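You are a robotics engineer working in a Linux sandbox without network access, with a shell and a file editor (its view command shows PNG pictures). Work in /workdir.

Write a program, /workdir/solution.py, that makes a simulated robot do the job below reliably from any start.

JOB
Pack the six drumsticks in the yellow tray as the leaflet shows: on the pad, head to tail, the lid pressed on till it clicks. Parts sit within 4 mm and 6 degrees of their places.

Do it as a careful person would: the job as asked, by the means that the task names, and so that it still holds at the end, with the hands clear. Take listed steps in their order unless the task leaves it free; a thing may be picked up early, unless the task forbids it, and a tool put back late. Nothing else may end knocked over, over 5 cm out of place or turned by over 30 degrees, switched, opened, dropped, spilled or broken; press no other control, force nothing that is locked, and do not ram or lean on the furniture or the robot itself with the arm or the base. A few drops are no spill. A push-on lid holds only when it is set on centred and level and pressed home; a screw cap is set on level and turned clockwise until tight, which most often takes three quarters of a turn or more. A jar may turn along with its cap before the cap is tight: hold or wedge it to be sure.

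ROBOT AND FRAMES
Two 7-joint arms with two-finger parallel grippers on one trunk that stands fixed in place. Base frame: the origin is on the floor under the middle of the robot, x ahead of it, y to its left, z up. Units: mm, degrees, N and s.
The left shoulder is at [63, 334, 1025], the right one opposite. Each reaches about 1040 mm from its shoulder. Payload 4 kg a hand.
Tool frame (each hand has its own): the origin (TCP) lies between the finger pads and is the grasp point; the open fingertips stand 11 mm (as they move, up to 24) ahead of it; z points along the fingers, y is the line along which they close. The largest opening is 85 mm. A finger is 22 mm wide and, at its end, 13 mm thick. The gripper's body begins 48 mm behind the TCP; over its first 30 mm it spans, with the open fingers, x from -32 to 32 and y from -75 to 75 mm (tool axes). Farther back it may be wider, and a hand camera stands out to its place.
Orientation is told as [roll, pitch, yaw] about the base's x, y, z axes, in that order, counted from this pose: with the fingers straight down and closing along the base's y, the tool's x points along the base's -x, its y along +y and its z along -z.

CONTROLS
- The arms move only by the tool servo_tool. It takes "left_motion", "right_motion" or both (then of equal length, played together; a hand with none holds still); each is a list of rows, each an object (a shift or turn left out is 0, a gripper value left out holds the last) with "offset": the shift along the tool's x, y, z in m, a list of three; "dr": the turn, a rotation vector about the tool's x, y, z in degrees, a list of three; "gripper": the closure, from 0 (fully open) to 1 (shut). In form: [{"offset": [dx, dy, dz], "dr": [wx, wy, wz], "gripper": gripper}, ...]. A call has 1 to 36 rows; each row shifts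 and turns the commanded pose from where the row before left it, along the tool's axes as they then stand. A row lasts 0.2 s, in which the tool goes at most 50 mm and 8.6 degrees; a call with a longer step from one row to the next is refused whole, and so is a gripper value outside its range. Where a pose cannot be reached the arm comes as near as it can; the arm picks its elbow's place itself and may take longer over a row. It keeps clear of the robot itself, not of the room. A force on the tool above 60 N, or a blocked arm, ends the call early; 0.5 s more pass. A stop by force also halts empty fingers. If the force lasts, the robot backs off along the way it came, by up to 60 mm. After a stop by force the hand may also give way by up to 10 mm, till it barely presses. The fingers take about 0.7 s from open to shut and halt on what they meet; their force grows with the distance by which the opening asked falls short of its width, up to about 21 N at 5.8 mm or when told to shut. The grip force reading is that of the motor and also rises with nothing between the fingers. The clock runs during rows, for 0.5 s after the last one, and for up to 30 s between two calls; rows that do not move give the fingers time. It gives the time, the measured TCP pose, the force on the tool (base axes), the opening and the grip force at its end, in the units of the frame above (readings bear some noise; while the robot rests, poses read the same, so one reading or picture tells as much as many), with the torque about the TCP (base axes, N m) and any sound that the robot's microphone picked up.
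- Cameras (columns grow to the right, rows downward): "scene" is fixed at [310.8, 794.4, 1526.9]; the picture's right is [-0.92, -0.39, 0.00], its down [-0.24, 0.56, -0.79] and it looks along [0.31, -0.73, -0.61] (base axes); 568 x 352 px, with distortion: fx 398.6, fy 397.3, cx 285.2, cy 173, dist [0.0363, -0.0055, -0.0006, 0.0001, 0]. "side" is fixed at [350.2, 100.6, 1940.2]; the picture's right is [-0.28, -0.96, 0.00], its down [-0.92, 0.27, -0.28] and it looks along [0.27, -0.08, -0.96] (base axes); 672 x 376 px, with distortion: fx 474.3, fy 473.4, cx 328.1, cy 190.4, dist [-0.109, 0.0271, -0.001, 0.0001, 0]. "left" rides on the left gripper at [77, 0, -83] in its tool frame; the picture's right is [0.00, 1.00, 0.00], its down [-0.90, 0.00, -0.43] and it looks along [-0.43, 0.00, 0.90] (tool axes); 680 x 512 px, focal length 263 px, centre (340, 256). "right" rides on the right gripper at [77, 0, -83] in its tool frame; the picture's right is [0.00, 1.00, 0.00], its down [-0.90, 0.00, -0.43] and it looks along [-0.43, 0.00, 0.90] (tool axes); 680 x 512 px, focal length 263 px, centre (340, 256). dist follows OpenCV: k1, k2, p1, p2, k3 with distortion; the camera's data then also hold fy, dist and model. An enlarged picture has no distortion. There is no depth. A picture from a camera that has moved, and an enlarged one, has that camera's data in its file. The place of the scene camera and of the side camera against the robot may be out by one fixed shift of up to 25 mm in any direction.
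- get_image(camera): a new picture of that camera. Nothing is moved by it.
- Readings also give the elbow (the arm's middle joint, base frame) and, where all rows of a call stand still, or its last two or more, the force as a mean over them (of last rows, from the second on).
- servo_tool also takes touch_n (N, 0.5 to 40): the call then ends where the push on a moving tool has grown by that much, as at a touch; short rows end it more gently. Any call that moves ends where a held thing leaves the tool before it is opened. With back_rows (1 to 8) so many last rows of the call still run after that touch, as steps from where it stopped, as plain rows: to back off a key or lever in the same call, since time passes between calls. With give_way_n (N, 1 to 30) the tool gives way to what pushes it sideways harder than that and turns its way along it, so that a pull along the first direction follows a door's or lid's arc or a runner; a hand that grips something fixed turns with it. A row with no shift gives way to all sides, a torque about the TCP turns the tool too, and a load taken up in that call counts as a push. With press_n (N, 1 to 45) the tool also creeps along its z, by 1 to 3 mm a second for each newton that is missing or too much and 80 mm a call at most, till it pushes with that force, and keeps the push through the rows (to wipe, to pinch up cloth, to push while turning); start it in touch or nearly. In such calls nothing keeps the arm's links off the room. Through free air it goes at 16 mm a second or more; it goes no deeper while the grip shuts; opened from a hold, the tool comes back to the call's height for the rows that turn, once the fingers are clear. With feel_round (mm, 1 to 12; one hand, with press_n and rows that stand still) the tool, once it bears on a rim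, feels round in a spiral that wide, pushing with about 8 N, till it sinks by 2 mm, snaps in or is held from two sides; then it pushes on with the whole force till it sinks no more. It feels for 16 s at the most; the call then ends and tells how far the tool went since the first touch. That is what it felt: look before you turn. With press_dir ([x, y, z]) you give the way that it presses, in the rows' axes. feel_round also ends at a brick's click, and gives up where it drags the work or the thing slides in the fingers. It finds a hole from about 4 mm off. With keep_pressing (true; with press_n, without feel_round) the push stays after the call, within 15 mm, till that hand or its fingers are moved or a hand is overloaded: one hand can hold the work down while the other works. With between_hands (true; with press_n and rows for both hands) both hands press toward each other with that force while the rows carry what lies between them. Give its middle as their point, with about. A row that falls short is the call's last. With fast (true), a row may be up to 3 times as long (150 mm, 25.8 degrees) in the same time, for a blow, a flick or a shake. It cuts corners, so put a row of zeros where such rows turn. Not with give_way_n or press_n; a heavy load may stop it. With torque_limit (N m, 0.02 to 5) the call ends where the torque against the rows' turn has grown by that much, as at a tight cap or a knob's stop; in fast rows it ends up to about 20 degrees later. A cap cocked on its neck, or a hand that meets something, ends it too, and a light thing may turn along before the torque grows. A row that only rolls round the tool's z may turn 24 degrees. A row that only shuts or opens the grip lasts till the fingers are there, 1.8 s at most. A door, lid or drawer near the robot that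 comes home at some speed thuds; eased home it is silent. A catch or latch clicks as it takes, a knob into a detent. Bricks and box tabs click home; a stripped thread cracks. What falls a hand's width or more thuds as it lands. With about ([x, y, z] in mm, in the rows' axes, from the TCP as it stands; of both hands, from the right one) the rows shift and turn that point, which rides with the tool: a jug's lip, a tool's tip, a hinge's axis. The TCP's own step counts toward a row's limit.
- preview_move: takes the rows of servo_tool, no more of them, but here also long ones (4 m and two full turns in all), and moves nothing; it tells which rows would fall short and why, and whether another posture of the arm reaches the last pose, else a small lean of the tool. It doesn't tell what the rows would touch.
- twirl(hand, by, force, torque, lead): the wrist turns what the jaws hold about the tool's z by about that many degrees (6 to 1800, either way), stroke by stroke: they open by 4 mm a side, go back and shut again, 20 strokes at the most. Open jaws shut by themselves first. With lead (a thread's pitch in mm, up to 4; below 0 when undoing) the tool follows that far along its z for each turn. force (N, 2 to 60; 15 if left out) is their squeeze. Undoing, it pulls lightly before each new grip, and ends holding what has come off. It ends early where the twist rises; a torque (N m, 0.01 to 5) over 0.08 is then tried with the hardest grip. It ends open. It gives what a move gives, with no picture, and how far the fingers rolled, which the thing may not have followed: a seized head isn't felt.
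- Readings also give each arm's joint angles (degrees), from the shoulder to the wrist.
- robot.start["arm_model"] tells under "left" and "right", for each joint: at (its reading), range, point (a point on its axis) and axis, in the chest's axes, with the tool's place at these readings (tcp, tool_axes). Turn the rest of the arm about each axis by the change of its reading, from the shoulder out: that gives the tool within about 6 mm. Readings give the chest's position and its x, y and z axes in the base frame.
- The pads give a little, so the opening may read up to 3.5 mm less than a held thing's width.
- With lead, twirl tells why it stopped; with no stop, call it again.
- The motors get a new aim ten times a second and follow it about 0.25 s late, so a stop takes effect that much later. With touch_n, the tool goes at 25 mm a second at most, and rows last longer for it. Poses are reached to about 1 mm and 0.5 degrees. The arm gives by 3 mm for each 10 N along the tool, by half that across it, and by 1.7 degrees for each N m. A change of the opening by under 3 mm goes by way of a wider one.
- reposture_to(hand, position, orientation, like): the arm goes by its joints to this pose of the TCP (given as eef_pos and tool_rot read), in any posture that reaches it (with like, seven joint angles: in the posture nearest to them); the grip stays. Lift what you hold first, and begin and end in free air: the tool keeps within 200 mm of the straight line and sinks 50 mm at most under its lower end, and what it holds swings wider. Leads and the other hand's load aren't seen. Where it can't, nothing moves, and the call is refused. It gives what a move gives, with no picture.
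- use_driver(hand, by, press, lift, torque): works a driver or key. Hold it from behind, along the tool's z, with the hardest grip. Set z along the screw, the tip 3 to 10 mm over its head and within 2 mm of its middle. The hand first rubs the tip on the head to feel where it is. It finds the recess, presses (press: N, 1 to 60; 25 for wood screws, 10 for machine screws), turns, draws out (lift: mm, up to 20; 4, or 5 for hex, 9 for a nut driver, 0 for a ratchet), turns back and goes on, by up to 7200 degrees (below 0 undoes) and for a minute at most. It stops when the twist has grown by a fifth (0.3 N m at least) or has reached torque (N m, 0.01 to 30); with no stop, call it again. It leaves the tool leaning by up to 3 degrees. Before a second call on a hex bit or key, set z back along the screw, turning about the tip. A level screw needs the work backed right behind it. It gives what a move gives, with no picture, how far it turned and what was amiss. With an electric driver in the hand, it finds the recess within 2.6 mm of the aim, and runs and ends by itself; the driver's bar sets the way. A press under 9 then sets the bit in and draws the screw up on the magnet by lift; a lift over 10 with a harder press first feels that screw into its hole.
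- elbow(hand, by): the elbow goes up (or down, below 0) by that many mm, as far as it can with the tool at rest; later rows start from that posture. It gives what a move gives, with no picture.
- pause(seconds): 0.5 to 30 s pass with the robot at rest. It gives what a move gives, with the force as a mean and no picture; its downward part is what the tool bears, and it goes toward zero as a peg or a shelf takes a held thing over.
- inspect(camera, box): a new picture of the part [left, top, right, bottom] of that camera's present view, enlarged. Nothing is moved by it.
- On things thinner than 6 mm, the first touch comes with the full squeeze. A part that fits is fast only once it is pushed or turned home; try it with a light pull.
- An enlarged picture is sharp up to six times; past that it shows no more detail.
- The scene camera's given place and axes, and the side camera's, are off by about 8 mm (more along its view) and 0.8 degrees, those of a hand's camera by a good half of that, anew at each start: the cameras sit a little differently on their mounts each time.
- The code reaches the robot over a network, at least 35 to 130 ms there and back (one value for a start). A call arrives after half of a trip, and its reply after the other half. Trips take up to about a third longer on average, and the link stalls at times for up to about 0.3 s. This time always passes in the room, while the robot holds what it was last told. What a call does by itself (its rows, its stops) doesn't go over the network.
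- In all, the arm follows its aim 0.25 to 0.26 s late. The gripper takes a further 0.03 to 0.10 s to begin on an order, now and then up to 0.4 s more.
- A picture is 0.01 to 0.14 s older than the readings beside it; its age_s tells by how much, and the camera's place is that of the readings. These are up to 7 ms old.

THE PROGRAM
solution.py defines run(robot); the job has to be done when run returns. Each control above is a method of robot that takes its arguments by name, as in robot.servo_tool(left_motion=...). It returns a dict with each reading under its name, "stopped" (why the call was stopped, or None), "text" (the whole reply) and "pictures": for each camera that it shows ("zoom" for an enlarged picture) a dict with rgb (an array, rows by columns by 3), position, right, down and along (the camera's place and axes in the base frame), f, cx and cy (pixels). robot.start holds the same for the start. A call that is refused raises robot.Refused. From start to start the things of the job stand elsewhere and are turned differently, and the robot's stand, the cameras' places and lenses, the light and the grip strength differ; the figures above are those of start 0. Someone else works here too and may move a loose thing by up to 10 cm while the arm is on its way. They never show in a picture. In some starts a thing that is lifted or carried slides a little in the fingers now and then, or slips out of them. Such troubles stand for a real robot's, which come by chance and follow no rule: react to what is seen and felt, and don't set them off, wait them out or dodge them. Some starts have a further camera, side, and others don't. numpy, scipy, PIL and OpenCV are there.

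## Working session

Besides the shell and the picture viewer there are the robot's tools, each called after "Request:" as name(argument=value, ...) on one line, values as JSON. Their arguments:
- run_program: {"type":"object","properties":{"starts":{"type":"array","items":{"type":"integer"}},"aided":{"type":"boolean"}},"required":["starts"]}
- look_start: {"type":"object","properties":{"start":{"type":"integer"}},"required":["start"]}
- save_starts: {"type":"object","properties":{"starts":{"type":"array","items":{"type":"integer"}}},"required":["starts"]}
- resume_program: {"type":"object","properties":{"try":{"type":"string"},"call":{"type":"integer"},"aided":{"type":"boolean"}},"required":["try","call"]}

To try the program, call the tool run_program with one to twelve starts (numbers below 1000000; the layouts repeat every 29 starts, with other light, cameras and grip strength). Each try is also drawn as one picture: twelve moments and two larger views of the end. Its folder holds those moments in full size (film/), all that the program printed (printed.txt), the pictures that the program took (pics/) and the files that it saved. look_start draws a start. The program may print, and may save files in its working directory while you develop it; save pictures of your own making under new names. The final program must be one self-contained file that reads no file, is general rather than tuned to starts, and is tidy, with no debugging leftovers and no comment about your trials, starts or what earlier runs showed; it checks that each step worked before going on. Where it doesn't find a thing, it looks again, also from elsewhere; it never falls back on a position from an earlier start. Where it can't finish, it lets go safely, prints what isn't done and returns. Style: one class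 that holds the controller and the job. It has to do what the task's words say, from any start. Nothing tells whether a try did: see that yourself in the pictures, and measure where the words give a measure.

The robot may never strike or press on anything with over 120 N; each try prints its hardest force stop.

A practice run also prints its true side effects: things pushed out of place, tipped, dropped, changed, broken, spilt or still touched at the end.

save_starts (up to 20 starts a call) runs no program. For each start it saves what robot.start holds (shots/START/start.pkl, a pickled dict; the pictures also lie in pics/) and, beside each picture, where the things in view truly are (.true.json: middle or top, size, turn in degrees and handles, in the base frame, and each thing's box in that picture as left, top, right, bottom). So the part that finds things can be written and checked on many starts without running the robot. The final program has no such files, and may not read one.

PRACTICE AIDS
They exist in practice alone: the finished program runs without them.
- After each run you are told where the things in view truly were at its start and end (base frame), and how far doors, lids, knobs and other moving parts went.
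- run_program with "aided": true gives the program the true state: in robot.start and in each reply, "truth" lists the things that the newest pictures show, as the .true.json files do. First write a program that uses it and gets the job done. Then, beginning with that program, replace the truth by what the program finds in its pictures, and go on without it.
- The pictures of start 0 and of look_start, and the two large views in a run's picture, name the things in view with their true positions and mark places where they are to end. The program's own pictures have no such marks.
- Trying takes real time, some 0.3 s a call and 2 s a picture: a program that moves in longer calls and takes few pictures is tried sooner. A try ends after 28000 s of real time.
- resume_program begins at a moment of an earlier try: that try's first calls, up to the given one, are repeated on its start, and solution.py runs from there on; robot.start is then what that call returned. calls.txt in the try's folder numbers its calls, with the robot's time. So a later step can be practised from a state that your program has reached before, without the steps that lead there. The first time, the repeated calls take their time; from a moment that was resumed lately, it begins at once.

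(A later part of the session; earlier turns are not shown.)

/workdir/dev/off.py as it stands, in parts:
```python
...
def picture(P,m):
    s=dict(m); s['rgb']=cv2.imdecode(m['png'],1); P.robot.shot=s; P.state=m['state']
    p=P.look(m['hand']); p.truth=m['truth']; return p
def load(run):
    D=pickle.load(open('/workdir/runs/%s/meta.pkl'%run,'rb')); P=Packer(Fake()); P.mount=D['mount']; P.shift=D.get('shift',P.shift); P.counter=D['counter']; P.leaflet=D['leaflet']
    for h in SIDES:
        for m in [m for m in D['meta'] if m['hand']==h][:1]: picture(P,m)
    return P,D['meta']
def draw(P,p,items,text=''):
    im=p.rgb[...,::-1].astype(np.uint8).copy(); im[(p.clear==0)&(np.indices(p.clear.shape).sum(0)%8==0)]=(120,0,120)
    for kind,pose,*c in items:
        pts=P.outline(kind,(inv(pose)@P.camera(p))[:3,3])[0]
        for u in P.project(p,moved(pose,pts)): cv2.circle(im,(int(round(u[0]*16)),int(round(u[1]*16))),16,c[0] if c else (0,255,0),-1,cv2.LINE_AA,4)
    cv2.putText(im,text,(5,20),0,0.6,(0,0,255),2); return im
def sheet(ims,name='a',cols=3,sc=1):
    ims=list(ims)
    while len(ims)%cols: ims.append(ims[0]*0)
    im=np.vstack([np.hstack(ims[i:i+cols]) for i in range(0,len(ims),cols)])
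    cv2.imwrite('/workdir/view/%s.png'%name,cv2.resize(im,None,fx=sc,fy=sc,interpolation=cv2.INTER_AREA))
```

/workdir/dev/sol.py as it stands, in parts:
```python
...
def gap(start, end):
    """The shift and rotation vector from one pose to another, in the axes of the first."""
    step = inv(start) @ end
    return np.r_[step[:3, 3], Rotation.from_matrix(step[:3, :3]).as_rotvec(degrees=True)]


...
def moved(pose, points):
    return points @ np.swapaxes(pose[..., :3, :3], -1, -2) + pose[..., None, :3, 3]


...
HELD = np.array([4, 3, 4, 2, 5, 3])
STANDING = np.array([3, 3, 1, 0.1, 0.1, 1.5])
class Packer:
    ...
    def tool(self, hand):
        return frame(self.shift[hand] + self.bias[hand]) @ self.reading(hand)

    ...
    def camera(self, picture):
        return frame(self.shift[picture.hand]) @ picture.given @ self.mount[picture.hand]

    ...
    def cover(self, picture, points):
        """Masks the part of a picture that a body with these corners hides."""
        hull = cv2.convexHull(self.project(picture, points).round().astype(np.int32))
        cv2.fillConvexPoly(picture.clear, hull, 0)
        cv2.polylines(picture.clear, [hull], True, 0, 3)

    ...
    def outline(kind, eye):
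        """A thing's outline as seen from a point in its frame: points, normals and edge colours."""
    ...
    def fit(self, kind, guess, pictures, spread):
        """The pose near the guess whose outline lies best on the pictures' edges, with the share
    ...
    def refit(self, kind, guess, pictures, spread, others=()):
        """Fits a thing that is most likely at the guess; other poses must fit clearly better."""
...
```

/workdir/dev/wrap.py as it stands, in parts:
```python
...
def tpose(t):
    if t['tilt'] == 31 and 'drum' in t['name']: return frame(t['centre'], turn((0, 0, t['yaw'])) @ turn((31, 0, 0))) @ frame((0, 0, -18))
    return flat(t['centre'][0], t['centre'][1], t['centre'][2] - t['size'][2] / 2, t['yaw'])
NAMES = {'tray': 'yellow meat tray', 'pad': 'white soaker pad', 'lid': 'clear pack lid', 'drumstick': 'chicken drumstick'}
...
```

```bash
cd /workdir && sed -n 820,1180p dev/sol.py; cat dev/wrap.py
```

```text
        self.packed -= set(fits)
        self.packed |= {index for index, fit in fits.items() if self.in_place(index, fit)}
        for index, fit in fits.items():
            kind = STEPS[index].kind
            if self.sure(fit, 0.5 if index in self.packed else 0.65):
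                self.loose[kind] = [pose for pose in self.loose[kind] if not self.among(pose, [fit.pose], 20)]
                if not self.among(fit.pose, self.places(kind), 15):
                    self.loose[kind].append(fit.pose)
        return bool(pictures)

    def in_place(self, index, fit):
        step = STEPS[index]
        return self.sure(fit, 0.5) and near(self.tray @ step.place, fit.pose, *PARTS[step.kind].tolerance)

    # ---------------------------------------------------------------------------- planning

    def open_steps(self, kind):
        return [index for index, step in enumerate(STEPS) if step.kind == kind and index not in self.packed]

    def things(self, but=None):
        """The kinds and poses of the tray and of all parts but one."""
        return [('tray', self.tray), *(('drumstick', pose) for pose in self.places('drumstick')),
                *((kind, pose) for kind in PARTS for pose in self.loose[kind] if pose is not but)]

    def relief(self, things):
        """A function that gives the height of these things, or of the counter, at points."""
        def cells(points):
            return tuple(np.moveaxis((points[..., :2] / 2 + (0, 450)).clip(0, 899).astype(int), -1, 0))

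        points = np.vstack([moved(pose, SURFACES[kind]) for kind, pose in things])
        heights = np.full((900, 900), self.counter)
        np.maximum.at(heights, cells(points), points[:, 2])
        heights = cv2.dilate(heights, np.ones((3, 3)))
        return lambda points: heights[cells(points)]

    def overlaps(self, thing, other, share=0.1):
        """Whether, seen from above, more than this share of a thing lies over another."""
        kind, pose = thing
        return (self.relief([other])(moved(pose, SURFACES[kind])) > self.counter).mean() > share

    @staticmethod
    def headroom(tools, opening, relief):
        """How much higher the tool must be for its fingers to clear the relief."""
        across = np.outer((1, -1), opening / 2 + np.array([1, 5, 9])).ravel()
        points = moved(tools, box((-9, -3, 3, 9), across, fingertip(opening) - np.array([0, 10, 20])))
        return (relief(points) - points[..., 2]).max(-1).clip(0)

    @staticmethod
    def grasps(kind):
        """The tool's poses in a part's frame that hold it, and what each costs."""
        part = PARTS[kind]
        choices = [(*hold, flip, pitch, roll) for hold in part.holds
                   for flip, pitch, roll in box((0, 180), part.pitches, part.rolls)]
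        holds, (flip, pitch, roll) = np.array(choices)[:, :3], np.array(choices)[:, 3:].T
        axes = pointing(flip, np.c_[roll, pitch])
        uphill = np.clip(20 * axes[:, 2, :1], -6, 6) * axes[..., 0]
        positions = holds + uphill - (fingertip(part.width) - part.bite) * axes[..., 2]
        return frame(positions, axes), norm(holds - part.holds[0], axis=1) / 2 + 4 * (flip > 0) * (kind == 'drumstick')

    def options(self, kind, pose, targets, extra=0):
        """The best ways in which one hand can carry a part from this pose to one of the targets."""
        grasps, costs = self.grasps(kind)
        jobs = []
        for hand, target, way in product(SIDES, targets, (0,) if kind == 'drumstick' else (0, 180)):
            target = target @ flat(0, 0, 0, way)
            stops = np.array([raised(end, height) @ grasps for end in (pose, target) for height in (0, LIFT)])
            pitch, roll = np.moveaxis(slopes(stops), -1, 0)
            totals = (costs + extra + (np.abs(pitch) + np.abs(roll) + 0.15 * roll ** 2).mean(0)
                      + self.effort(hand, stops).max(0) + 4 * (hand in self.parked))
            jobs += [Record(kind=kind, hand=hand, pose=pose, grasp=grasps[best], target=target, cost=totals[best])
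                     for best in np.argsort(totals)[:4] if np.isfinite(totals[best])]
        return jobs

    def jobs(self, kind, pose, targets, packing):
        """The options for a part, counting what lies beside it and the grasps that failed before."""
        part, tools = PARTS[kind], pose @ self.grasps(kind)[0]
        relief = self.relief(self.things(but=pose))
        lift = np.maximum(*(self.headroom(tools, opening, relief) for opening in (part.width, part.opening)))
        extra = 2 * lift + 100 * (lift > part.spare + 1)
        for miss in self.misses:
            extra += 60 * ((norm(tools[:, :3, 3] - miss[:3, 3], axis=1) < 12) & (tools[:, :3, 2] @ miss[:3, 2] > 0.99))
        jobs = self.options(kind, pose, targets, extra)
        for job in jobs:
            job.place = inv(self.tray) @ job.target if packing else None
        return jobs

    def lies_flat(self, pose):
        return abs(slopes(pose)[0]) < 5 and self.upright(pose)[2, 3] < self.counter + TRAY_FLOOR + 5

    def set_aside(self, kind, pose):
        """The options for putting a part down the right way up, outside the tray."""
        rests = [self.level(self.upright(pose))] if kind == 'drumstick' and self.lies_flat(pose) else []
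        others = self.things(but=pose)
        free = [rest for rest in rests + self.rests[kind]
                if not any(self.overlaps((kind, rest), other, 0.01) for other in others)]
        return self.jobs(kind, pose, free, packing=False)

    def choose(self, index):
        """The next job: clearing what is in the step's way, else the easiest for the step that
        also leaves reachable parts for the steps after it."""
        step = STEPS[index]
        target, poses = self.tray @ step.place, self.loose[step.kind]
        strays = [thing for thing in self.things() if any(thing[1] is pose for pose in self.loose.get(thing[0], ()))
                  and self.overlaps(thing, ('tray', self.tray), 0.05)]
        for kind, pose in sorted(strays, key=lambda thing: -thing[1][2, 3]):
            if kind != step.kind or kind == 'lid' or kind == 'drumstick' and not self.lies_flat(pose):
                return self.best(self.set_aside(kind, pose))
        in_the_way = [pose for kind, pose in strays if self.overlaps((kind, pose), (kind, target))]
        if len(in_the_way) > 1:
            return self.best(self.set_aside(step.kind, max(in_the_way, key=lambda pose: norm(gap(pose, target)))))
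        later = [self.tray @ STEPS[other].place for other in self.open_steps(step.kind) if other != index]
        table = np.array([[min([job.cost for job in self.options(step.kind, self.level(pose), [place])], default=300)
                           for place in later] for pose in poses]).reshape(len(poses), len(later))
        jobs = []
        for row, pose in enumerate(poses):
            if in_the_way and pose is not in_the_way[0]:
                continue
            rest = np.delete(table, row, axis=0)
            rolled = step.kind == 'drumstick' and abs(slopes(pose)[1]) > 15
            for job in self.set_aside(step.kind, pose) if rolled else self.jobs(step.kind, pose, [target], True):
                job.cost += rest[linear_sum_assignment(rest)].sum()
                jobs.append(job)
        return self.best(jobs)

    def best(self, jobs):
        """The cheapest job that the arm can follow, if need be after easing its posture."""
        jobs = sorted(jobs, key=lambda job: job.cost)
        for job in jobs[:6]:
            if self.rehearse(job):
                return job
        for hand in SIDES:
            self.park(hand)
        return next((job for job in jobs[:30] if self.rehearse(job)), None)

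    def rehearse(self, job):
        """Asks the arm whether it can follow the whole job from its present posture."""
        hand = job.hand
        self.make_way(hand)
        start, take, give = self.tool(hand), job.pose @ job.grasp, job.target @ job.grasp
        over = raised(take, LIFT)
        fetch = self.route(hand, start, self.roll(hand), over, None)
        carry = self.route(hand, over, self.posture(hand, over).roll, raised(give, LIFT),
                           Record(kind=job.kind, held=inv(job.grasp)))
        poses = [*fetch[::-5][::-1], take, over, *carry[::-4][::-1], give]
        try:
            reply = self.robot.preview_move(**{f'{hand}_motion': self.rows(start, poses)})
        except self.robot.Refused:
            return False
        return 'fall short' not in reply['text']

    def reach_for(self, job, pose):
        """The tool's pose for taking a part: the job's grasp, or higher where things lie beside it."""
        part, tool = PARTS[job.kind], pose @ job.grasp
        lift = self.headroom(tool, part.width, self.relief(self.things(but=pose)))
        return raised(tool, min(lift, part.spare))

    def aim(self, job):
        """The tool's pose for letting go: the part level in its place, or as level as the arm
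        allows, and no higher than the fingers need."""
        size = PARTS[job.kind].size
        target = job.target if job.place is None else self.tray @ job.place
        tilts = box(np.arange(-6, 7, 1.5), np.arange(-15, 16, 1.5), (0,))
        lifts = np.abs(np.radians(tilts[:, :2])) @ (size[1] / 2, size[0] / 2) + 0.5
        tools = target @ frame(np.outer(lifts, UP), turn(tilts)) @ inv(self.load.held)
        excess = np.maximum(self.strain(job.hand, raised(tools, CLOSE)) - 1.1, 0) * 30
        tool = tools[np.argmin(lifts + 10 * (excess + np.maximum(4 - self.room(tools), 0)))]
        return raised(tool, self.headroom(tool, self.opening(job.hand) + 2, self.relief(self.things())))

    def over(self, hand, tool):
        """The pose LIFT over a tool pose, leant outwards a little if the arm is too short for it."""
        outwards = np.cross(unit((tool[:3, 3] - SHOULDER * (1, SIDES[hand], 1)) * (1, 1, 0)), UP)
        poses = frame(tool[:3, 3] + LIFT * UP, turn(np.outer(np.arange(9), outwards)) @ tool[:3, :3])
        return poses[np.argmin(np.maximum(self.posture(hand, poses).span, 728))]

    # ---------------------------------------------------------------------------- handling

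    def withdraw(self, hand):
        self.glide(hand, self.over(hand, self.tool(hand)))

    def pick(self, job):
        """Takes the part and lifts it. False if it wasn't there or couldn't be gripped."""
        hand, kind, part = job.hand, job.kind, PARTS[job.kind]
        self.grip(hand, part.opening)
        if not self.travel(hand, self.over(hand, job.pose @ job.grasp)):
            self.misses.append(job.pose @ job.grasp)
            self.park(hand)
            return False
        pose = self.refind(kind, job.pose, self.look(hand))
        if pose is None or not near(pose, job.pose, 12, 10):
            return False
        tool = self.reach_for(job, pose)
        if self.glide(hand, raised(tool, 30), touch_n=5):
            self.settle(hand, tool)
        pose = self.refind(kind, pose, self.look(hand))
        if pose is not None and near(self.tool(hand), self.reach_for(job, pose), 4, 7):
            self.grip(hand, 0)
            if abs(self.opening(hand) - part.width) < 0.25 * part.width:
                self.loose[kind] = [other for other in self.loose[kind] if other is not pose]
                self.load = Record(kind=kind, held=inv(self.tool(hand)) @ pose)
                job.pose = pose
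                if not self.rests[kind] or kind == 'drumstick' and self.lies_flat(pose):
                    self.rests[kind].append(self.level(self.upright(pose) if kind == 'drumstick' else pose))
            else:
                self.grip(hand, part.opening)
        if self.load is None:
            self.misses.append(tool)
        self.withdraw(hand)
        return self.load is not None

    def holding(self, hand):
        """Whether the part is still in the fingers; if not, notes where it was lost."""
        if self.load and self.opening(hand) < 8:
            self.lost_at, self.load = (self.tool(hand) @ self.load.held)[:3, 3], None
        return self.load is not None

    def check_load(self, job, seek=False):
        """Measures, in one picture, how the part sits in the fingers and where the tray is."""
        hand, kind = job.hand, job.kind
        if not self.holding(hand):
            return False
        picture = self.look(hand)
        fit = self.refit(kind, self.tool(hand) @ self.load.held, [picture], HELD)
        if not self.sure(fit, 0.5):
            return False
        self.load.held = inv(self.tool(hand)) @ fit.pose
        self.cover(picture, moved(fit.pose, self.outline(kind, (inv(fit.pose) @ self.camera(picture))[:3, 3])[0]))
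        return job.place is None or self.track_tray(picture, seek)

    def lower(self, job):
        """Brings the part down to where it is let go, aiming anew on the way."""
        hand = job.hand
        if not self.glide(hand, raised(self.aim(job), 40), touch_n=5):
            return False
        for height in (CLOSE,) if job.kind == 'lid' else (CLOSE, 0):
            for _ in range(3):
                free = self.settle(hand, raised(self.aim(job), height), touch=3)
                if not self.check_load(job):
                    return False
                goal = raised(self.aim(job), height)
                if not near(self.tool(hand), goal, 5, 6) or height and not free:
                    return False
                if not free or near(self.tool(hand), goal, 1.2, 1.5):
                    break
        return True

    def press(self, job):
        """Sets the lid on the tray and presses it till it clicks."""
        hand, seat = job.hand, self.aim(job)
        self.glide(hand, raised(seat, -5), stride=2, touch_n=4)
        if not self.holding(hand) or not near(self.tool(hand), seat, 4):
            return False
        still = {f'{hand}_motion': [{}] * 8, 'press_dir': (-self.tool(hand)[2, :3]).tolist()}
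        self.clicked = False
        for force in (22, 30, 38):
            if not self.clicked:
                self.call('servo_tool', press_n=force, **still)
        self.call('servo_tool', press_n=1, **still)
        return self.clicked

    def let_go(self, hand):
        """Opens the fingers and lifts the hand; gives the pose in which the part was left."""
        pose = self.tool(hand) @ self.load.held
        self.grip(hand, self.opening(hand) + 9)
        self.load = None
        self.withdraw(hand)
        return pose

    def deliver(self, job):
        """Puts the held part in its place in the tray. False if it slipped out or doesn't go in."""
        hand = job.hand
        for _ in range(3):
            if not self.holding(hand):
                break
            self.travel(hand, self.over(hand, self.aim(job)))
            if self.check_load(job, seek=True) and near(self.tool(hand), raised(self.aim(job), LIFT), 15, 15):
                if self.lower(job) and (job.kind != 'lid' or self.press(job)):
                    self.let_go(hand)
                    return True
                self.withdraw(hand)
        return False

    def set_down(self, job):
        """Sets what the hand still holds down at the job's target, going by touch."""
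        hand = job.hand
        if self.holding(hand):
            self.travel(hand, self.over(hand, self.aim(job)))
        self.check_load(job)
        if self.holding(hand):
            tool = self.aim(job)
            if self.glide(hand, raised(tool, CLOSE), touch_n=4):
                self.glide(hand, raised(tool, -8), stride=2, touch_n=2.5)
        if self.holding(hand):
            self.loose[job.kind].append(self.let_go(hand))

    # ----------------------------------------------------------------------------- the job

    def missing(self, kind):
        return len(self.loose[kind]) < len(self.open_steps(kind))

    def carry_out(self, job, index):
        """Does one job and looks at what came of it."""
        self.lost_at = None
        if self.pick(job):
            if job.place is not None:
                self.begun = max(self.begun, index + 1)
                if self.deliver(job) and job.kind == 'lid':
                    self.packed.add(index)
                    return
                job.target, job.place = job.pose, None
            self.set_down(job)
        if self.lost_at is not None and self.missing(job.kind):
            self.seek(job.hand, job.kind, self.lost_at)
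        touched = [job.pose[:3, 3], self.tool(job.hand)[:3, 3]] + [self.lost_at] * (self.lost_at is not None)
        covered = any(self.overlaps(('lid', lid), ('tray', self.tray)) for lid in self.loose['lid'])
        if not covered and min(norm((point - self.tray[:3, 3])[:2]) for point in touched) < 220:
            if not self.review(job.hand):
                self.survey(job.kind)
                self.review(job.hand)

    def pack(self):
        """Works through the leaflet's steps; returns what stood in the way, or None."""
        if not self.get_bearings():
            return 'the tray or the leaflet could not be measured'
        hand, searches = 'right', 0
        for _ in range(45):
            if len(self.packed) == len(STEPS):
                return None
            index = min(set(range(len(STEPS))) - self.packed)
            kind = STEPS[index].kind
            job = None if self.missing(kind) and searches < 2 else self.choose(index)
            if job:
                hand, searches = job.hand, 0
                self.carry_out(job, index)
                continue
            if searches == 5:
                return f'a {kind} is missing or out of reach'
            if searches % 2:
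                self.survey(kind)
            else:
                self.review(hand)
                self.seek(hand, kind, self.tray[:3, 3])
            searches += 1
        return 'too many tries failed'

    def run(self):
        try:
            trouble = self.pack()
        except self.robot.Refused as refusal:
            trouble = f'a move was refused ({refusal})'
        for hand in sorted(SIDES, key=self.opening):
            self.park(hand)
        if trouble:
            left = [STEPS[index].kind for index in range(len(STEPS)) if index not in self.packed]
            print(f'Not finished: {trouble}. Still to do: {", ".join(left)}.')
        else:
            print('Six drumsticks are packed on the pad and the lid has clicked.')


def run(robot):
    Packer(robot).run()


# ===== development wrapper =====
import pickle, time
np.set_printoptions(suppress=True, precision=1, linewidth=200)
INJECT = 0
def tpose(t):
    if t['tilt'] == 31 and 'drum' in t['name']: return frame(t['centre'], turn((0, 0, t['yaw'])) @ turn((31, 0, 0))) @ frame((0, 0, -18))
    return flat(t['centre'][0], t['centre'][1], t['centre'][2] - t['size'][2] / 2, t['yaw'])
NAMES = {'tray': 'yellow meat tray', 'pad': 'white soaker pad', 'lid': 'clear pack lid', 'drumstick': 'chicken drumstick'}
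class Spy:
    def __init__(s, r): s._r = r; s.last = None
    def __getattr__(s, n): return getattr(s._r, n)
    def get_image(s, **k): s.last = s._r.get_image(**k); return s.last
class Dev(Packer):
    def __init__(self, robot):
        super().__init__(Spy(robot)); self.meta = []; self.t0 = time.time(); self.injected = 0; self.final = []; self.dice = np.random.default_rng(int(robot.start['pictures']['left']['rgb'].sum()))
    def log(self, *a): print('%5.0f' % self.state['time'], *a, flush=True)
    def look(self, hand):
        p = super().look(hand); o = self.robot.last; s = o['pictures'][hand]
        p.n = len(self.meta); p.truth = o.get('truth')
        m = {k: v for k, v in s.items() if k != 'rgb'}
        m.update(png=cv2.imencode('.png', s['rgb'])[1], hand=hand, truth=p.truth, mount=self.mount[hand], tray=self.tray, counter=self.counter,
                 state={k: v for k, v in self.state.items() if k.startswith(hand) or k == 'time'}, caller=__import__('sys')._getframe(1).f_code.co_name,
                 load=None if self.load is None else dict(vars(self.load)))
        self.meta.append(m); return p
    def dump(self): pickle.dump(dict(meta=self.meta, shift=self.shift, mount=self.mount, leaflet=self.leaflet, counter=self.counter), open('meta.pkl', 'wb'))
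    def travel(self, hand, goal):
        ok = super().travel(hand, goal)
        if not ok: self.log('TRAVEL failed', hand, goal[:3, 3], gap(self.tool(hand), goal), self.state[hand + '_joint angles'], (self.state['stopped'] or '')[:90])
        return ok
    def call(self, control, **k):
        o = super().call(control, **k)
        if control == 'reposture_to': self.log('reposture', k['hand'], o[k['hand'] + '_joint angles'])
        if o.get('heard'): self.log('HEARD', o['heard'])
        return o
    def calibrate(self, hand):
        ok = super().calibrate(hand); self.log('calib', hand, ok, gap(np.eye(4), self.mount[hand]).round(2).tolist(), self.tray[:3, 3], round(heading(self.tray[:, 0]), 1)); return ok
    def find_leaflet(self, pictures):
        ok = super().find_leaflet(pictures); L = self.leaflet
        if not ok: self.log('no leaflet')
        else:
            n, p = L[:3, 2], L[:3, 3]
            self.log('leaflet foot x %.1f slope %.3f dy %.3f' % (p[0] - (n[2] * (840 - p[2])) / n[0], -n[2] / n[0], -n[1] / n[0]))
        return ok
    def take_stock(self, kind, pictures, **k):
        super().take_stock(kind, pictures, **k)
        self.log('  stock #%d' % pictures[0].n, kind, len(self.loose[kind]), 'of', len(self.open_steps(kind)), *[p[:3, 3].round() for p in self.loose[kind]])
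    def true(self, kind, pose):
        c = [(tpose(t), t['tilt']) for t in (self.robot.last.get('truth') or []) if t['name'] == NAMES[kind]]
        if kind != 'drumstick': c += [(T @ flat(0, 0, 0, 180), t) for T, t in c]
        if not c: return None
        T, self.tilt = min(c, key=lambda T: norm(gap(T[0], pose))); return T
    def terr(self, kind, pose):
        T = self.true(kind, pose); return '' if T is None else 'true-err %s tilt %d' % (gap(T, pose), self.tilt)
    def choose(self, index):
        j = super().choose(index)
        if j is None: self.log('== step', index, 'NO JOB')
        else:
            y, l = yaw_and_lean(j.grasp); self.log('== step', index, j.kind, j.hand, 'at', j.pose[:3, 3].round(), 'slopes', slopes(j.pose).round(), 'flip %d lean %s cost %.0f' % (round(y), l.round(), j.cost), 'ASIDE %s' % j.target[:3, 3].round() if j.place is None else '')
        return j
    def rehearse(self, job):
        ok = super().rehearse(job)
        if not ok: self.log('  rehearsal failed', job.hand, '%.0f' % job.cost)
        return ok
    def refit(self, kind, guess, pictures, spread, others=()):
        f = super().refit(kind, guess, pictures, spread, others); fr = __import__('sys')._getframe(1); c = fr.f_code.co_name
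        if c == 'locate': c = fr.f_back.f_code.co_name
        if c == 'review': self.seen.append('(%.2f %s)' % (f.support, ' '.join('%.1f' % v for v in gap(guess, f.pose)[[0, 1, 2, 3, 5]])))
        elif c != 'take_stock' and (c != 'find' or f.support > 0.6): self.log('    #%d %s %s sup %.2f view %.2f moved %s %s' % (pictures[-1].n, c, kind, f.support, f.in_view, gap(guess, f.pose), self.terr(kind, f.pose)))
        return f
    def review(self, hand):
        self.seen = []; ok = super().review(hand); self.log('  review #%d' % (len(self.meta) - 1), sorted(self.packed), *self.seen[-max(self.begun - 1, 1):])
        T = self.true('tray', self.tray)
        if T is not None:
            self.final = ['(%s%s)' % (' '.join('%.1f' % v for v in gap(T @ s.place, self.true(s.kind, T @ s.place))[[0, 1, 2, 5]]), ' TILT %d' % self.tilt if self.tilt > 2 else '') for s in STEPS[:min(self.begun, 7)] if self.true(s.kind, T @ s.place) is not None]
            self.log('  truly', *self.final)
        return ok
    def seek(self, hand, kind, point): self.log('SEEK', kind, point.round()); super().seek(hand, kind, point)
    def pick(self, job):
        ok = super().pick(job); self.log('  pick', ok, 'w', self.opening(job.hand), self.state[job.hand + '_grip_force']); return ok
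    def let_go(self, hand):
        self.log('  let go', gap(self.tray, self.tool(hand) @ self.load.held)[:3], 'J', self.state[hand + '_joint angles']); return super().let_go(hand)
    def deliver(self, job):
        ok = super().deliver(job)
        if not ok: self.log('  PLACE failed')
        return ok
    def lower(self, job):
        ok = super().lower(job)
        if not ok: self.log('  LOWER failed')
        return ok
    def survey(self, kind): self.log('SURVEY'); super().survey(kind)
    def follow(self, hand, poses, **k):
        if self.load and not k and self.injected < 5 and __import__('sys')._getframe(1).f_code.co_name == 'travel' and self.dice.random() < INJECT:
            self.injected += 1; n = min(max(2, int(len(poses) * self.dice.random() ** 0.5) + 2), len(poses), 36)
            rows = self.rows(self.tool(hand), poses)[:n]; rows[max(n - 2, 0)]['gripper'] = 0.15
            self.call('servo_tool', **{hand + '_motion': rows}); self.log('  INJECTED slip', self.load.kind, n, 'of', len(poses), self.tool(hand)[:3, 3].round())
            self.grip(hand, 0); self.state['stopped'] = 'injected'; return False
        ok = super().follow(hand, poses, **k)
        if not ok: self.log('  STOP', self.state['stopped'][:75], self.tool(hand)[:3, 3] - poses[-1][:3, 3], self.state[hand + '_ft_force'])
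        return ok
def run(robot):
    import io, contextlib, traceback
    d = Dev(robot); buf = io.StringIO()
    try:
        with contextlib.redirect_stdout(buf): d.run()
    except Exception: buf.write(traceback.format_exc())
    d.dump(); open('log.txt', 'w').write(buf.getvalue())
    L = buf.getvalue().split('\n')
    n = lambda k: sum(k in l for l in L)
    print(' '.join('%s %d' % (k, n(k)) for k in ('== step', 'left the tool', 'INJECTED', 'ASIDE', 'SEEK', 'SURVEY', 'pick False', 'failed') if n(k)), '|', L[-2][:80], "real %.0f" % (time.time() - d.t0))
```

```bash
cd /workdir && ls runs | tail -12; grep -v -e track_tray -e check_load -e refind -e 'find ' runs/014_*0/log.txt 2>/dev/null | cut -c1-210 | head -5; ls -d runs/014*
```

```text
012_start2
012_start4
012_start9
013_start0
014_start0
014_start1
014_start16
014_start2
014_start23
014_start3
014_start5
014_start9
   28 leaflet foot x 750.9 slope 0.761 dy 0.044
   70 calib right True [-2.84, -3.11, 12.72, -0.09, -0.09, 0.09] [615.6  26.3 838.6] 141.7
   99 calib left True [-0.0, -2.82, 1.44, 0.16, 0.49, 0.12] [617.1  26.8 839.8] 141.7
   99 leaflet foot x 780.6 slope 0.595 dy 0.003
   99   stock #0 pad 1 of 1 [554. 358. 859.]
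runs/014_start0
runs/014_start1
runs/014_start16
runs/014_start2
runs/014_start23
runs/014_start3
runs/014_start5
runs/014_start9
```

```bash
cd /workdir && grep -v -e track_tray -e check_load -e refind -e 'find ' -e 'rehearsal' -e 'let go' runs/014_start0/log.txt | cut -c1-200
```

```text
   28 leaflet foot x 750.9 slope 0.761 dy 0.044
   70 calib right True [-2.84, -3.11, 12.72, -0.09, -0.09, 0.09] [615.6  26.3 838.6] 141.7
   99 calib left True [-0.0, -2.82, 1.44, 0.16, 0.49, 0.12] [617.1  26.8 839.8] 141.7
   99 leaflet foot x 780.6 slope 0.595 dy 0.003
   99   stock #0 pad 1 of 1 [554. 358. 859.]
   99   stock #0 drumstick 6 of 6 [ 709. -383.  844.] [ 708. -296.  844.] [ 578. -381.  845.] [ 574. -294.  844.] [ 576. -206.  844.] [ 710. -208.  845.]
   99   stock #0 lid 1 of 1 [690. 364. 844.]
   99 == step 0 pad left at [554. 358. 859.] slopes [ 1. -1.] flip 0 lean [ 0. -0.] cost 1 
  147   pick True w 56.1 20.5
  155   LOWER failed
  165   LOWER failed
  173   LOWER failed
  175   PLACE failed
  184   STOP stopped in row 9 (left hand): the force on the tool changed by as much as w [-0.1 -1.1  7.2] [0.1, -0.7, -0.2]
  187 == step 0 pad left at [554. 357. 858.] slopes [0. 0.] flip 0 lean [ 0. -0.] cost 0 
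  198   pick True w 55.9 20.6
  206   LOWER failed
  214   LOWER failed
  223   LOWER failed
  225   PLACE failed
  234   STOP stopped in row 9 (left hand): the force on the tool changed by as much as w [ 0.6 -0.4  7.5] [0.0, -0.4, 1.3]
  237 == step 0 pad left at [555. 357. 858.] slopes [ 0. -0.] flip 180 lean [ 0. -0.] cost 0 
  254   pick True w 55.9 20.8
  263   LOWER failed
  273   LOWER failed
  280   LOWER failed
  282   PLACE failed
  291   STOP stopped in row 9 (left hand): the force on the tool changed by as much as w [-1.4  0.2  7.8] [0.3, -0.7, 1.1]
  294 == step 0 pad left at [554. 357. 858.] slopes [-0.  0.] flip 180 lean [ 0. -0.] cost 0 
  304   pick True w 56.1 20.4
  315   LOWER failed
  328   LOWER failed
  337   LOWER failed
  339   PLACE failed
  348   STOP stopped in row 8 (left hand): the force on the tool changed by as much as w [0.4 0.5 8.1] [-0.5, 0.3, 1.1]
  351 == step 0 pad left at [555. 358. 858.] slopes [-0.  0.] flip 0 lean [ 0. -0.] cost 0 
  368   pick True w 55.8 21.0
  376   LOWER failed
  385   LOWER failed
  394   LOWER failed
  397   PLACE failed
  406   STOP stopped in row 9 (left hand): the force on the tool changed by as much as w [ 1.5 -0.2  7.6] [-0.2, -0.1, 1.1]
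  409 == step 0 pad left at [556. 358. 858.] slopes [-0.  0.] flip 0 lean [ 0. -0.] cost 0 
  421   pick True w 56.0 20.9
  431   LOWER failed
  439   LOWER failed
  448   LOWER failed
  450   PLACE failed
  459   STOP stopped in row 10 (left hand): the force on the tool changed by as much as  [1.3 0.2 7.9] [0.5, 0.2, 0.6]
  461 == step 0 pad left at [557. 359. 858.] slopes [ 0. -0.] flip 0 lean [ 0. -0.] cost 0 
  474   pick True w 55.9 20.4
  483   LOWER failed
  494   STOP stopped in row 4 (left hand): the force on the tool changed by as much as w [0.4 0.3 1.3] [-0.1, 0.6, -0.6]
  500   review #80 [0] (0.99 -0.7 -0.9 0.6 0.0 -0.2)
  500   truly (-0.8 -0.6 -0.5 -0.0)
  504 == step 1 drumstick right at [ 710. -208.  845.] slopes [ 1. -0.] flip 0 lean [ 0. 10.] cost 66 
  518   pick True w 45.1 20.5
  536   review #86 [0, 1] (0.85 0.5 0.4 0.7 0.0 -0.2)
  536   truly (-0.8 -0.6 -0.5 -0.0) (1.8 -0.3 0.0 -1.0)
  536 == step 2 drumstick right at [ 578. -381.  845.] slopes [ 0. -0.] flip 0 lean [0. 5.] cost 28 
  552   pick True w 44.6 20.8
  565   STOP stopped in row 1 (right hand): the force on the tool changed by as much as  [-0.6 -0.7  1.6] [0.2, -0.1, -0.4]
  570   review #93 [0, 1, 2] (0.91 0.4 0.7 0.5 -0.0 -0.3) (0.92 2.5 -0.5 0.6 0.0 0.3)
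  570   truly (-0.8 -0.6 -0.5 -0.0) (1.8 -0.3 0.0 -1.0) (3.5 -0.7 0.0 0.0)
  570 == step 3 drumstick right at [ 574. -294.  844.] slopes [0. 0.] flip 0 lean [ 0. -0.] cost 20 
  580   STOP stopped in row 6 (right hand): the force on the tool changed by as much as  [ 0.2  0.1 16.1] [0.5, 0.8, 1.1]
  583   pick False w 61.6 0.1
  583 == step 3 drumstick right at [ 708. -296.  844.] slopes [-0.  0.] flip 180 lean [ 0. -0.] cost 27 
  600   pick True w 45.7 20.4
  623   review #101 [0, 1, 2, 3] (0.93 0.6 0.2 0.6 0.0 -0.2) (0.92 2.6 -0.8 0.5 0.0 0.2) (0.87 0.4 -0.3 0.3 0.0 -0.2)
  623   truly (-0.8 -0.6 -0.5 -0.0) (1.8 -0.3 0.0 -1.0) (3.5 -0.7 0.0 0.0) (0.9 -0.5 0.0 0.0)
  623 == step 4 drumstick right at [ 576. -206.  844.] slopes [0. 0.] flip 180 lean [ 0. -0.] cost 12 
  638   pick True w 45.9 20.6
  652   review #107 [0, 1, 2, 3, 4] (0.81 0.6 -0.0 0.6 0.0 -0.3) (0.89 2.4 -1.2 0.5 0.0 -0.2) (0.88 0.3 -0.3 0.3 0.0 -0.3) (0.89 -1.7 0.0 0.3 -0.0 0.3)
  652   truly (-0.8 -0.6 -0.5 -0.0) (1.8 -0.3 0.0 -1.0) (2.7 -1.3 0.0 -1.0) (0.9 -0.5 0.0 0.0) (-1.9 -0.2 0.0 -0.0)
  652 == step 5 drumstick right at [ 709. -383.  844.] slopes [-0.  0.] flip 180 lean [ 0. -0.] cost 8 
  667   pick True w 46.2 20.7
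  686   review #113 [0, 1, 2, 3, 4, 5] (0.86 0.6 0.0 0.5 0.0 -0.1) (0.83 2.4 -1.2 0.4 0.0 -0.3) (0.81 0.3 0.3 0.4 -0.0 0.0) (0.89 -1.6 -0.0 0.2 -0.0 0.3) (0.81 -1.1 0.2 0.3 0.0 -0.1)
  686   truly (-0.8 -0.6 -0.5 -0.0) (1.8 -0.3 0.0 -1.0) (2.7 -1.3 0.0 -1.0) (0.9 -0.5 0.0 0.0) (-1.9 -0.2 0.0 -0.0) (-1.4 0.6 0.0 -1.0)
  686 == step 6 drumstick right at [ 582. -324.  845.] slopes [-1.  1.] flip 180 lean [ 0. -0.] cost 5 
  699   pick True w 46.1 20.3
  717   review #119 [0, 1, 2, 3, 4, 5, 6] (0.80 0.5 0.0 0.4 0.0 -0.2) (0.91 2.2 -1.4 0.3 0.0 -0.1) (0.83 0.3 -0.5 0.2 0.0 -0.2) (0.84 -1.6 0.1 0.2 0.0 0.3) (0.92 -1.1 0.5 0.3 -0.0 -0.1) (0.84 -1.7 0.6
  717   truly (-0.8 -0.6 -0.5 -0.0) (1.8 -0.3 0.0 -1.0) (2.7 -1.3 0.0 -1.0) (0.9 -0.5 0.0 0.0) (-1.9 -0.2 0.0 -0.0) (-1.4 0.6 0.0 -1.0) (-1.6 0.8 0.0 -0.0)
  722 == step 7 lid left at [690. 364. 844.] slopes [-1.  2.] flip 0 lean [ 0. -0.] cost 5 
  737   pick True w 46.0 20.2
  751   STOP stopped in row 10 (left hand): the force on the tool changed by as much as  [0.4 0.6 5.3] [-0.2, 0.6, 0.0]
  754 HEARD snap
Six drumsticks are packed on the pad and the lid has clicked.
```

```bash
cd /workdir && grep -v -e track_tray -e check_load -e refind -e 'find ' -e 'rehearsal' -e 'let go' -e 'pick True' runs/014_start16/log.txt | cut -c1-200
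```

```text
   28 leaflet foot x 811.6 slope 0.709 dy -0.049
   64 calib right True [-0.31, -2.51, -3.25, -0.18, -0.28, 0.03] [641.2  57.3 837.7] 106.3
   92 calib left True [-3.78, -3.53, 12.8, 0.12, -0.33, 0.41] [639.5  57.8 839.6] 106.3
   92 leaflet foot x 829.2 slope 0.585 dy 0.000
   92   stock #0 pad 1 of 1 [605. 375. 857.]
   92   stock #0 drumstick 6 of 6 [ 756. -334.  845.] [ 755. -247.  846.] [ 758. -159.  846.] [ 757. -404.  845.] [ 623. -157.  846.] [ 621. -244.  847.]
   92   stock #0 lid 1 of 1 [740. 375. 844.]
   92 == step 0 pad left at [605. 375. 857.] slopes [-0. -1.] flip 0 lean [ 0. -0.] cost 1 
  142   STOP stopped in row 4 (left hand): the force on the tool changed by as much as w [-0.5  0.6  1.3] [0.0, 0.6, 0.1]
  148   review #23 [0] (0.99 1.8 1.2 -0.2 -0.2 0.3)
  148   truly (1.2 0.7 -0.5 1.0)
  152 == step 1 drumstick right at [ 621. -244.  847.] slopes [-1.  0.] flip 0 lean [0. 5.] cost 94 
  192   review #30 [0, 1] (0.92 2.7 -0.9 0.5 0.1 0.6)
  192   truly (1.2 0.7 -0.5 1.0) (1.9 -1.0 0.0 1.0)
  192 == step 2 drumstick right at [ 623. -157.  846.] slopes [-0.  1.] flip 180 lean [ 0. 10.] cost 64 
  234   review #37 [0, 2] (0.91 2.9 -1.1 1.0 0.1 0.6) (0.90 0.8 0.0 0.9 0.0 0.1)
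  234   truly (1.2 0.7 -0.5 1.0) (1.9 -1.0 0.0 1.0) (-0.0 -0.0 0.0 0.0)
  234 == step 1 drumstick right at [665. -30. 848.] slopes [0. 0.] flip 0 lean [ 5. 10.] cost 71 
  266   review #45 [0, 2] (0.91 2.8 0.2 1.4 0.0 0.3) (0.87 0.8 -0.3 1.0 0.0 -0.0)
  266   truly (2.5 1.4 -0.5 0.0) (2.2 -0.0 0.0 0.0) (0.9 -0.3 0.0 0.0)
  266 == step 1 drumstick right at [665. -31. 848.] slopes [0. 0.] flip 0 lean [ 5. 10.] cost 71 
  291   STOP stopped in row 1 (right hand): the force on the tool changed by as much as  [-0.6 -0.5  0.6] [0.0, -0.1, 0.1]
  298   review #53 [0, 2] (0.92 3.3 0.2 1.2 0.0 0.7) (0.90 0.6 -0.7 0.9 0.0 0.1)
  298   truly (1.2 0.7 -0.5 0.0) (2.5 0.9 0.0 1.0) (-0.0 -0.0 0.0 0.0)
  298 == step 1 drumstick right at [664. -32. 848.] slopes [0. 0.] flip 0 lean [ 5. 10.] cost 72 
  326   review #60 [0, 1, 2] (0.92 2.6 0.5 0.7 0.0 0.6) (0.92 0.7 -0.7 0.7 0.0 0.1)
  326   truly (2.2 0.4 -0.5 0.0) (2.2 -0.0 0.0 0.0) (0.6 -1.3 0.0 0.0)
  326 == step 3 drumstick right at [ 758. -159.  846.] slopes [ 1. -0.] flip 0 lean [ 0. 15.] cost 41 
  363   STOP stopped in row 1 (right hand): the force on the tool changed by as much as  [0.3 0.7 2.1] [0.0, -0.8, 2.1]
  368   review #68 [0, 1, 2, 3] (0.93 2.6 0.3 0.7 0.0 0.6) (0.93 0.8 -0.9 0.7 0.0 0.2) (0.88 2.2 -0.4 0.7 0.0 0.2)
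  368   truly (2.2 0.4 -0.5 0.0) (2.2 -0.0 0.0 0.0) (0.6 -1.3 0.0 0.0) (1.8 -0.2 0.0 0.0)
  368 == step 4 drumstick right at [ 756. -334.  845.] slopes [-1.  0.] flip 180 lean [ 0. -0.] cost 25 
  395   review #74 [0, 1, 2, 3, 4] (0.88 2.7 0.2 0.8 0.1 0.6) (0.86 0.8 -0.8 0.9 0.0 0.0) (0.88 2.0 -0.3 0.9 0.0 0.1) (0.91 -0.5 -0.2 0.4 -0.0 -0.1)
  395   truly (2.2 0.4 -0.5 0.0) (2.2 -0.0 0.0 1.0) (0.6 -1.3 0.0 0.0) (1.8 -0.2 0.0 0.0) (-0.1 0.4 0.0 -0.0)
  395 == step 5 drumstick right at [ 755. -247.  846.] slopes [-0.  0.] flip 180 lean [ 0. -0.] cost 20 
  425   review #80 [0, 1, 2, 3, 4, 5] (0.89 2.6 0.1 0.7 0.0 0.9) (0.87 -0.0 -0.1 0.6 0.0 0.7) (0.85 2.0 -0.8 0.8 -0.0 -0.8) (0.93 -0.7 -0.3 0.3 0.0 -0.1) (0.85 -1.7 -1.3 0.1 0.1 0.9)
  425   truly (2.2 0.4 -0.5 0.0) (2.2 -0.0 0.0 1.0) (-0.0 -0.0 0.0 1.0) (1.5 -1.1 0.0 -1.0) (-0.1 0.4 0.0 -0.0) (-0.6 -2.0 0.0 1.0)
  425 == step 6 drumstick right at [ 757. -404.  845.] slopes [-3. 31.] flip 180 lean [-15.  -5.] cost 60 ASIDE [ 757. -412.  843.]
  448   STOP stopped in row 8 (right hand): the force on the tool changed by as much as  [ 0.6 -0.4 10.1] [-0.3, -0.1, 0.9]
  450 == step 6 drumstick right at [ 758. -413.  845.] slopes [-0.  0.] flip 180 lean [ 0. -5.] cost 13 
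  486   review #91 [0, 2, 3, 4, 5, 6] (0.84 2.9 0.6 0.7 0.1 0.6) (0.82 0.0 0.4 0.4 -0.0 1.1) (0.81 2.3 -1.1 0.3 -0.0 -0.8) (0.89 -1.0 -0.7 -0.1 -0.0 -0.3) (0.85 -1.9 -1.4 -0.1 0.1 1.1) (0.79 -1.9 -0.4
  486   truly (2.2 0.4 -0.5 0.0) (2.2 -0.0 0.0 1.0) (-0.0 -0.0 0.0 1.0) (1.5 -1.1 0.0 -1.0) (-0.1 0.4 0.0 -1.0) (-1.3 -0.7 0.0 1.0) (-1.2 -1.1 0.0 2.0)
  486 == step 1 drumstick right at [665. -34. 847.] slopes [0. 0.] flip 0 lean [ 5. 20.] cost 42 
  508   STOP stopped in row 4 (right hand): the force on the tool changed by as much as  [ 0.2 -2.2  0.8] [0.8, -0.4, -0.5]
  516   review #98 [0, 1, 2, 3, 4, 5, 6] (0.87 1.6 1.7 1.4 0.1 0.6) (0.87 -0.0 -0.1 1.0 0.1 0.9) (0.85 2.4 -1.1 0.9 -0.0 -0.5) (0.88 -2.0 -1.0 0.6 -0.0 -0.5) (0.91 -1.5 -1.5 0.6 0.1 1.3) (0.86 -1.4 -1
  516   truly (2.2 0.4 -0.5 0.0) (1.8 2.2 0.0 0.0) (-0.0 -0.0 0.0 1.0) (1.5 -1.1 0.0 -1.0) (-1.3 -0.3 0.0 -1.0) (-1.3 -0.7 0.0 1.0) (-1.2 -1.1 0.0 2.0)
  521 == step 7 lid left at [740. 375. 844.] slopes [-0.  1.] flip 0 lean [ 2. -0.] cost 10 
  548   STOP stopped in row 10 (left hand): the force on the tool changed by as much as  [-0.5  0.5  5.8] [0.0, 0.3, 0.4]
  550 HEARD snap
Six drumsticks are packed on the pad and the lid has clicked.
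```

```bash
cd /workdir && awk '$1>=140 && $1<=176' runs/014_start0/log.txt | cut -c1-200; echo; awk '$1>=474 && $1<=500' runs/014_start0/log.txt | cut -c1-200; cat dev/t9.py dev/off.py
```

```text
  144     #19 refind pad sup 0.99 view 1.00 moved [-0.   0.2 -0.4  0.  -0.3 -0. ] true-err [ 0.5 -0.1  0.5  0.  -0.3  0.1] tilt 0
  147   pick True w 56.1 20.5
  150     #20 check_load pad sup 0.97 view 0.89 moved [ 0.2  0.4 -0.   0.1  0.1  0. ] true-err [ 0.4 -0.3 -0.3 -0.3  0.2  0.5] tilt 1
  150     #20 track_tray tray sup 0.98 view 0.64 moved [-0.2  0.2 -0.  -0.  -0.   0. ] true-err [ 0.3 -0.5 -0.2 -0.  -0.  -0.3] tilt 0
  155     #21 check_load pad sup 0.99 view 0.88 moved [ 0.  -0.1  0.1 -0.  -0.1 -0. ] true-err [ 0.3 -0.7 -0.5 -0.2  0.  -0.5] tilt 0
  155     #21 track_tray tray sup 0.86 view 0.51 moved [-6.4  0.1 -0.2 -0.   0.   0. ] true-err [-6.2 -0.4 -0.4 -0.   0.  -0.3] tilt 0
  155   LOWER failed
  158     #22 check_load pad sup 0.98 view 0.88 moved [-0.   0.  -0.1  0.1 -0.   0. ] true-err [-0.  -0.3  0.3  0.3 -0.1  0. ] tilt 0
  158     #22 track_tray tray sup 0.94 view 0.63 moved [ 6.1 -0.2 -0.1 -0.  -0.   0. ] true-err [-0.1 -0.6 -0.4 -0.  -0.  -0.2] tilt 0
  165     #23 check_load pad sup 0.99 view 0.88 moved [ 0.  -0.   0.1  0.  -0.1 -0. ] true-err [-0.2 -0.4 -0.3 -0.1  0.1  0.5] tilt 0
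  165     #23 track_tray tray sup 0.86 view 0.50 moved [-8.1  0.2 -0.2 -0.   0.  -0. ] true-err [-8.2 -0.4 -0.4 -0.   0.  -0.3] tilt 0
  165   LOWER failed
  168     #24 check_load pad sup 0.97 view 0.89 moved [-0.   0.  -0.1 -0.   0.1  0. ] true-err [ 0.5 -0.4  0.2 -0.2  0.2  0.5] tilt 0
  168     #24 track_tray tray sup 0.97 view 0.64 moved [ 8.7 -0.1 -0.1 -0.  -0.   0. ] true-err [ 0.4 -0.5 -0.3 -0.  -0.  -0.3] tilt 0
  173     #25 check_load pad sup 0.99 view 0.89 moved [ 0.  -0.   0.1 -0.1 -0.1 -0. ] true-err [ 0.1 -0.8  0.1 -0.3 -0.1 -0.5] tilt 0
  173     #25 track_tray tray sup 0.85 view 0.51 moved [-7.   0.  -0.1 -0.   0.  -0. ] true-err [-6.6 -0.5 -0.4 -0.   0.  -0.3] tilt 0
  173   LOWER failed
  175   PLACE failed

  474   pick True w 55.9 20.4
  477     #75 check_load pad sup 0.98 view 0.89 moved [-0.   0.6 -0.1  0.  -0.1  0. ] true-err [-0.1  0.1  0.1  0.1  0.2 -0.3] tilt 1
  477     #75 track_tray tray sup 0.97 view 0.63 moved [ 8.6 -0.1 -0.  -0.  -0.  -0. ] true-err [ 0.2 -0.5 -0.3 -0.  -0.  -0.3] tilt 0
  483     #76 check_load pad sup 0.99 view 0.89 moved [ 0.  -0.1 -0.  -0.1 -0.  -0. ] true-err [-0.  -0.4  0.4 -0.2 -0.3 -0.4] tilt 0
  483     #76 track_tray tray sup 0.86 view 0.51 moved [-6.6 -0.1 -0.1  0.   0.  -0.1] true-err [-6.4 -0.5 -0.3  0.   0.  -0.4] tilt 0
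  483   LOWER failed
  486     #77 check_load pad sup 0.98 view 0.89 moved [-0.   0.1 -0.1  0.1 -0.1 -0. ] true-err [ 0.  -0.7 -0.2  0.   0.2 -0.3] tilt 1
  486     #77 track_tray tray sup 0.94 view 0.64 moved [ 6.4  0.1 -0.1 -0.  -0.   0.1] true-err [-0.  -0.5 -0.3 -0.  -0.  -0.3] tilt 0
  492     #78 check_load pad sup 0.99 view 0.89 moved [ 0.  -0.1  0.1 -0.   0.   0. ] true-err [ 0.2 -0.   0.2 -0.5 -0.4 -0.4] tilt 0
  492     #78 track_tray tray sup 0.83 view 0.51 moved [-0.2  0.2 -0.1 -0.   0.  -0. ] true-err [-0.2 -0.3 -0.3 -0.   0.  -0.3] tilt 0
  494   STOP stopped in row 4 (left hand): the force on the tool changed by as much as w [0.4 0.3 1.3] [-0.1, 0.6, -0.6]
  494     #79 check_load pad sup 0.99 view 0.89 moved [ 0.   0.1 -0.  -0.   0.1  0. ] true-err [ 0.6 -0.5 -0.1  0.2  0.  -0.4] tilt 0
  494     #79 track_tray tray sup 0.99 view 0.32 moved [0. 0. 0. 0. 0. 0.] true-err [-1.  -0.9 -0.2  0.   0.  -0.3] tilt 0
  494   let go [ 0.1 -0.8  8.6] J [30.4, 52.8, 5.2, 56.0, -4.8, 71.1, 12.7]
  500     #80 track_tray tray sup 0.97 view 1.00 moved [ 0.5 -0.2  0.   0.  -0.   0. ] true-err [ 0.2 -0.5 -0.2  0.  -0.  -0.2] tilt 0
  500   review #80 [0] (0.99 -0.7 -0.9 0.6 0.0 -0.2)
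  500   truly (-0.8 -0.6 -0.5 -0.0)
import sys
exec(open('off.py').read())
ims=[]
for a in sys.argv[1:]:
    run,ns=a.split(':')
    P,meta=load(run)
    for n in map(int,ns.split(',')):
        im=cv2.imdecode(meta[n]['png'],1)[...,::-1].copy(); cv2.putText(im,'%s #%d'%(run,n),(5,20),0,0.6,(0,0,255),2); ims.append(im)
sheet(ims,cols=2 if len(ims)<=4 else 3,sc=1 if len(ims)<=4 else 0.8)
exec(open('/workdir/dev/sol.py').read()); exec(open('/workdir/dev/wrap.py').read())
class Fake:
    start={}
    def get_image(s,camera): return {'pictures':{camera:s.shot}}
def old_picture(P,s):
    h=s['hand']; P.robot.shot=s; e=Rotation.from_matrix(s['tool'][:3,:3]@DOWN).as_euler('xyz',degrees=True)
    P.state={h+'_eef_pos':s['tool'][:3,3],h+'_tool_rot':e,h+'_gripper_width':s.get('width',85)}
    p=P.look(h); p.truth=s.get('truth'); return p
def picture(P,m):
    s=dict(m); s['rgb']=cv2.imdecode(m['png'],1); P.robot.shot=s; P.state=m['state']
    p=P.look(m['hand']); p.truth=m['truth']; return p
def load(run):
    D=pickle.load(open('/workdir/runs/%s/meta.pkl'%run,'rb')); P=Packer(Fake()); P.mount=D['mount']; P.shift=D.get('shift',P.shift); P.counter=D['counter']; P.leaflet=D['leaflet']
    for h in SIDES:
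        for m in [m for m in D['meta'] if m['hand']==h][:1]: picture(P,m)
    return P,D['meta']
def draw(P,p,items,text=''):
    im=p.rgb[...,::-1].astype(np.uint8).copy(); im[(p.clear==0)&(np.indices(p.clear.shape).sum(0)%8==0)]=(120,0,120)
    for kind,pose,*c in items:
        pts=P.outline(kind,(inv(pose)@P.camera(p))[:3,3])[0]
        for u in P.project(p,moved(pose,pts)): cv2.circle(im,(int(round(u[0]*16)),int(round(u[1]*16))),16,c[0] if c else (0,255,0),-1,cv2.LINE_AA,4)
    cv2.putText(im,text,(5,20),0,0.6,(0,0,255),2); return im
def sheet(ims,name='a',cols=3,sc=1):
    ims=list(ims)
    while len(ims)%cols: ims.append(ims[0]*0)
    im=np.vstack([np.hstack(ims[i:i+cols]) for i in range(0,len(ims),cols)])
    cv2.imwrite('/workdir/view/%s.png'%name,cv2.resize(im,None,fx=sc,fy=sc,interpolation=cv2.INTER_AREA))
```

```bash
cd /workdir/dev && cat > t14.py <<'E'
import sys
exec(open('off.py').read())
run=sys.argv[1]; P,meta=load(run); ims=[]
for n in map(int,sys.argv[2].split(',')):
    m=meta[n]; p=picture(P,m); P.tray=m['tray']
    T=[tpose(t) for t in p.truth if t['name']==NAMES['tray']][0]
    items=[]
    if m['load']:
        L=m['load']; pose=P.tool(m['hand'])@L['held']; f=P.refit(L['kind'],pose,[p],HELD)
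        P.cover(p, moved(f.pose, P.outline(L['kind'], (inv(f.pose) @ P.camera(p))[:3, 3])[0])); items.append((L['kind'],f.pose,(255,0,0)))
    f=P.refit('tray',P.tray,[p],STANDING); f0=P.fit('tray',P.tray,[p],STANDING/4)
    print(n,f.support,f0.support,gap(P.tray,f.pose),np.sqrt(np.diag(inv(f.weight+1e-6*np.eye(6)))), np.diag(f0.weight))
    ims.append(draw(P,p,items+[('tray',T,(0,255,0)),('tray',f.pose,(0,0,255))],'#%d'%n))
sheet(ims,cols=2)
E
python t14.py 014_start0 20,21,23,78
```

```text
20 0.9767575739862558 0.9767575739862558 [-0.2  0.2 -0.  -0.  -0.   0. ] [0.2 0.2 0.3 0.7 0.3 0.2] [24.2 35.2 13.9  3.  16.3 44.7]
21 0.857189379797521 0.8038778953240953 [-6.4  0.1 -0.2 -0.   0.   0. ] [2.2 0.4 0.3 0.8 0.3 0.3] [ 0.9 33.2 25.7  8.5 39.3 37.7]
23 0.8602318180917436 0.7772191224825598 [-8.2  0.2 -0.2  0.   0.  -0.1] [2.2 0.5 0.3 0.8 0.3 0.3] [ 0.7 33.2 25.1  8.6 36.4 37.7]
78 0.830522308274203 0.8305221785901449 [-0.2  0.2 -0.1 -0.   0.  -0. ] [2.4 0.6 0.4 1.1 0.3 0.3] [ 1.  33.4 26.8  8.8 42.4 37.8]
```

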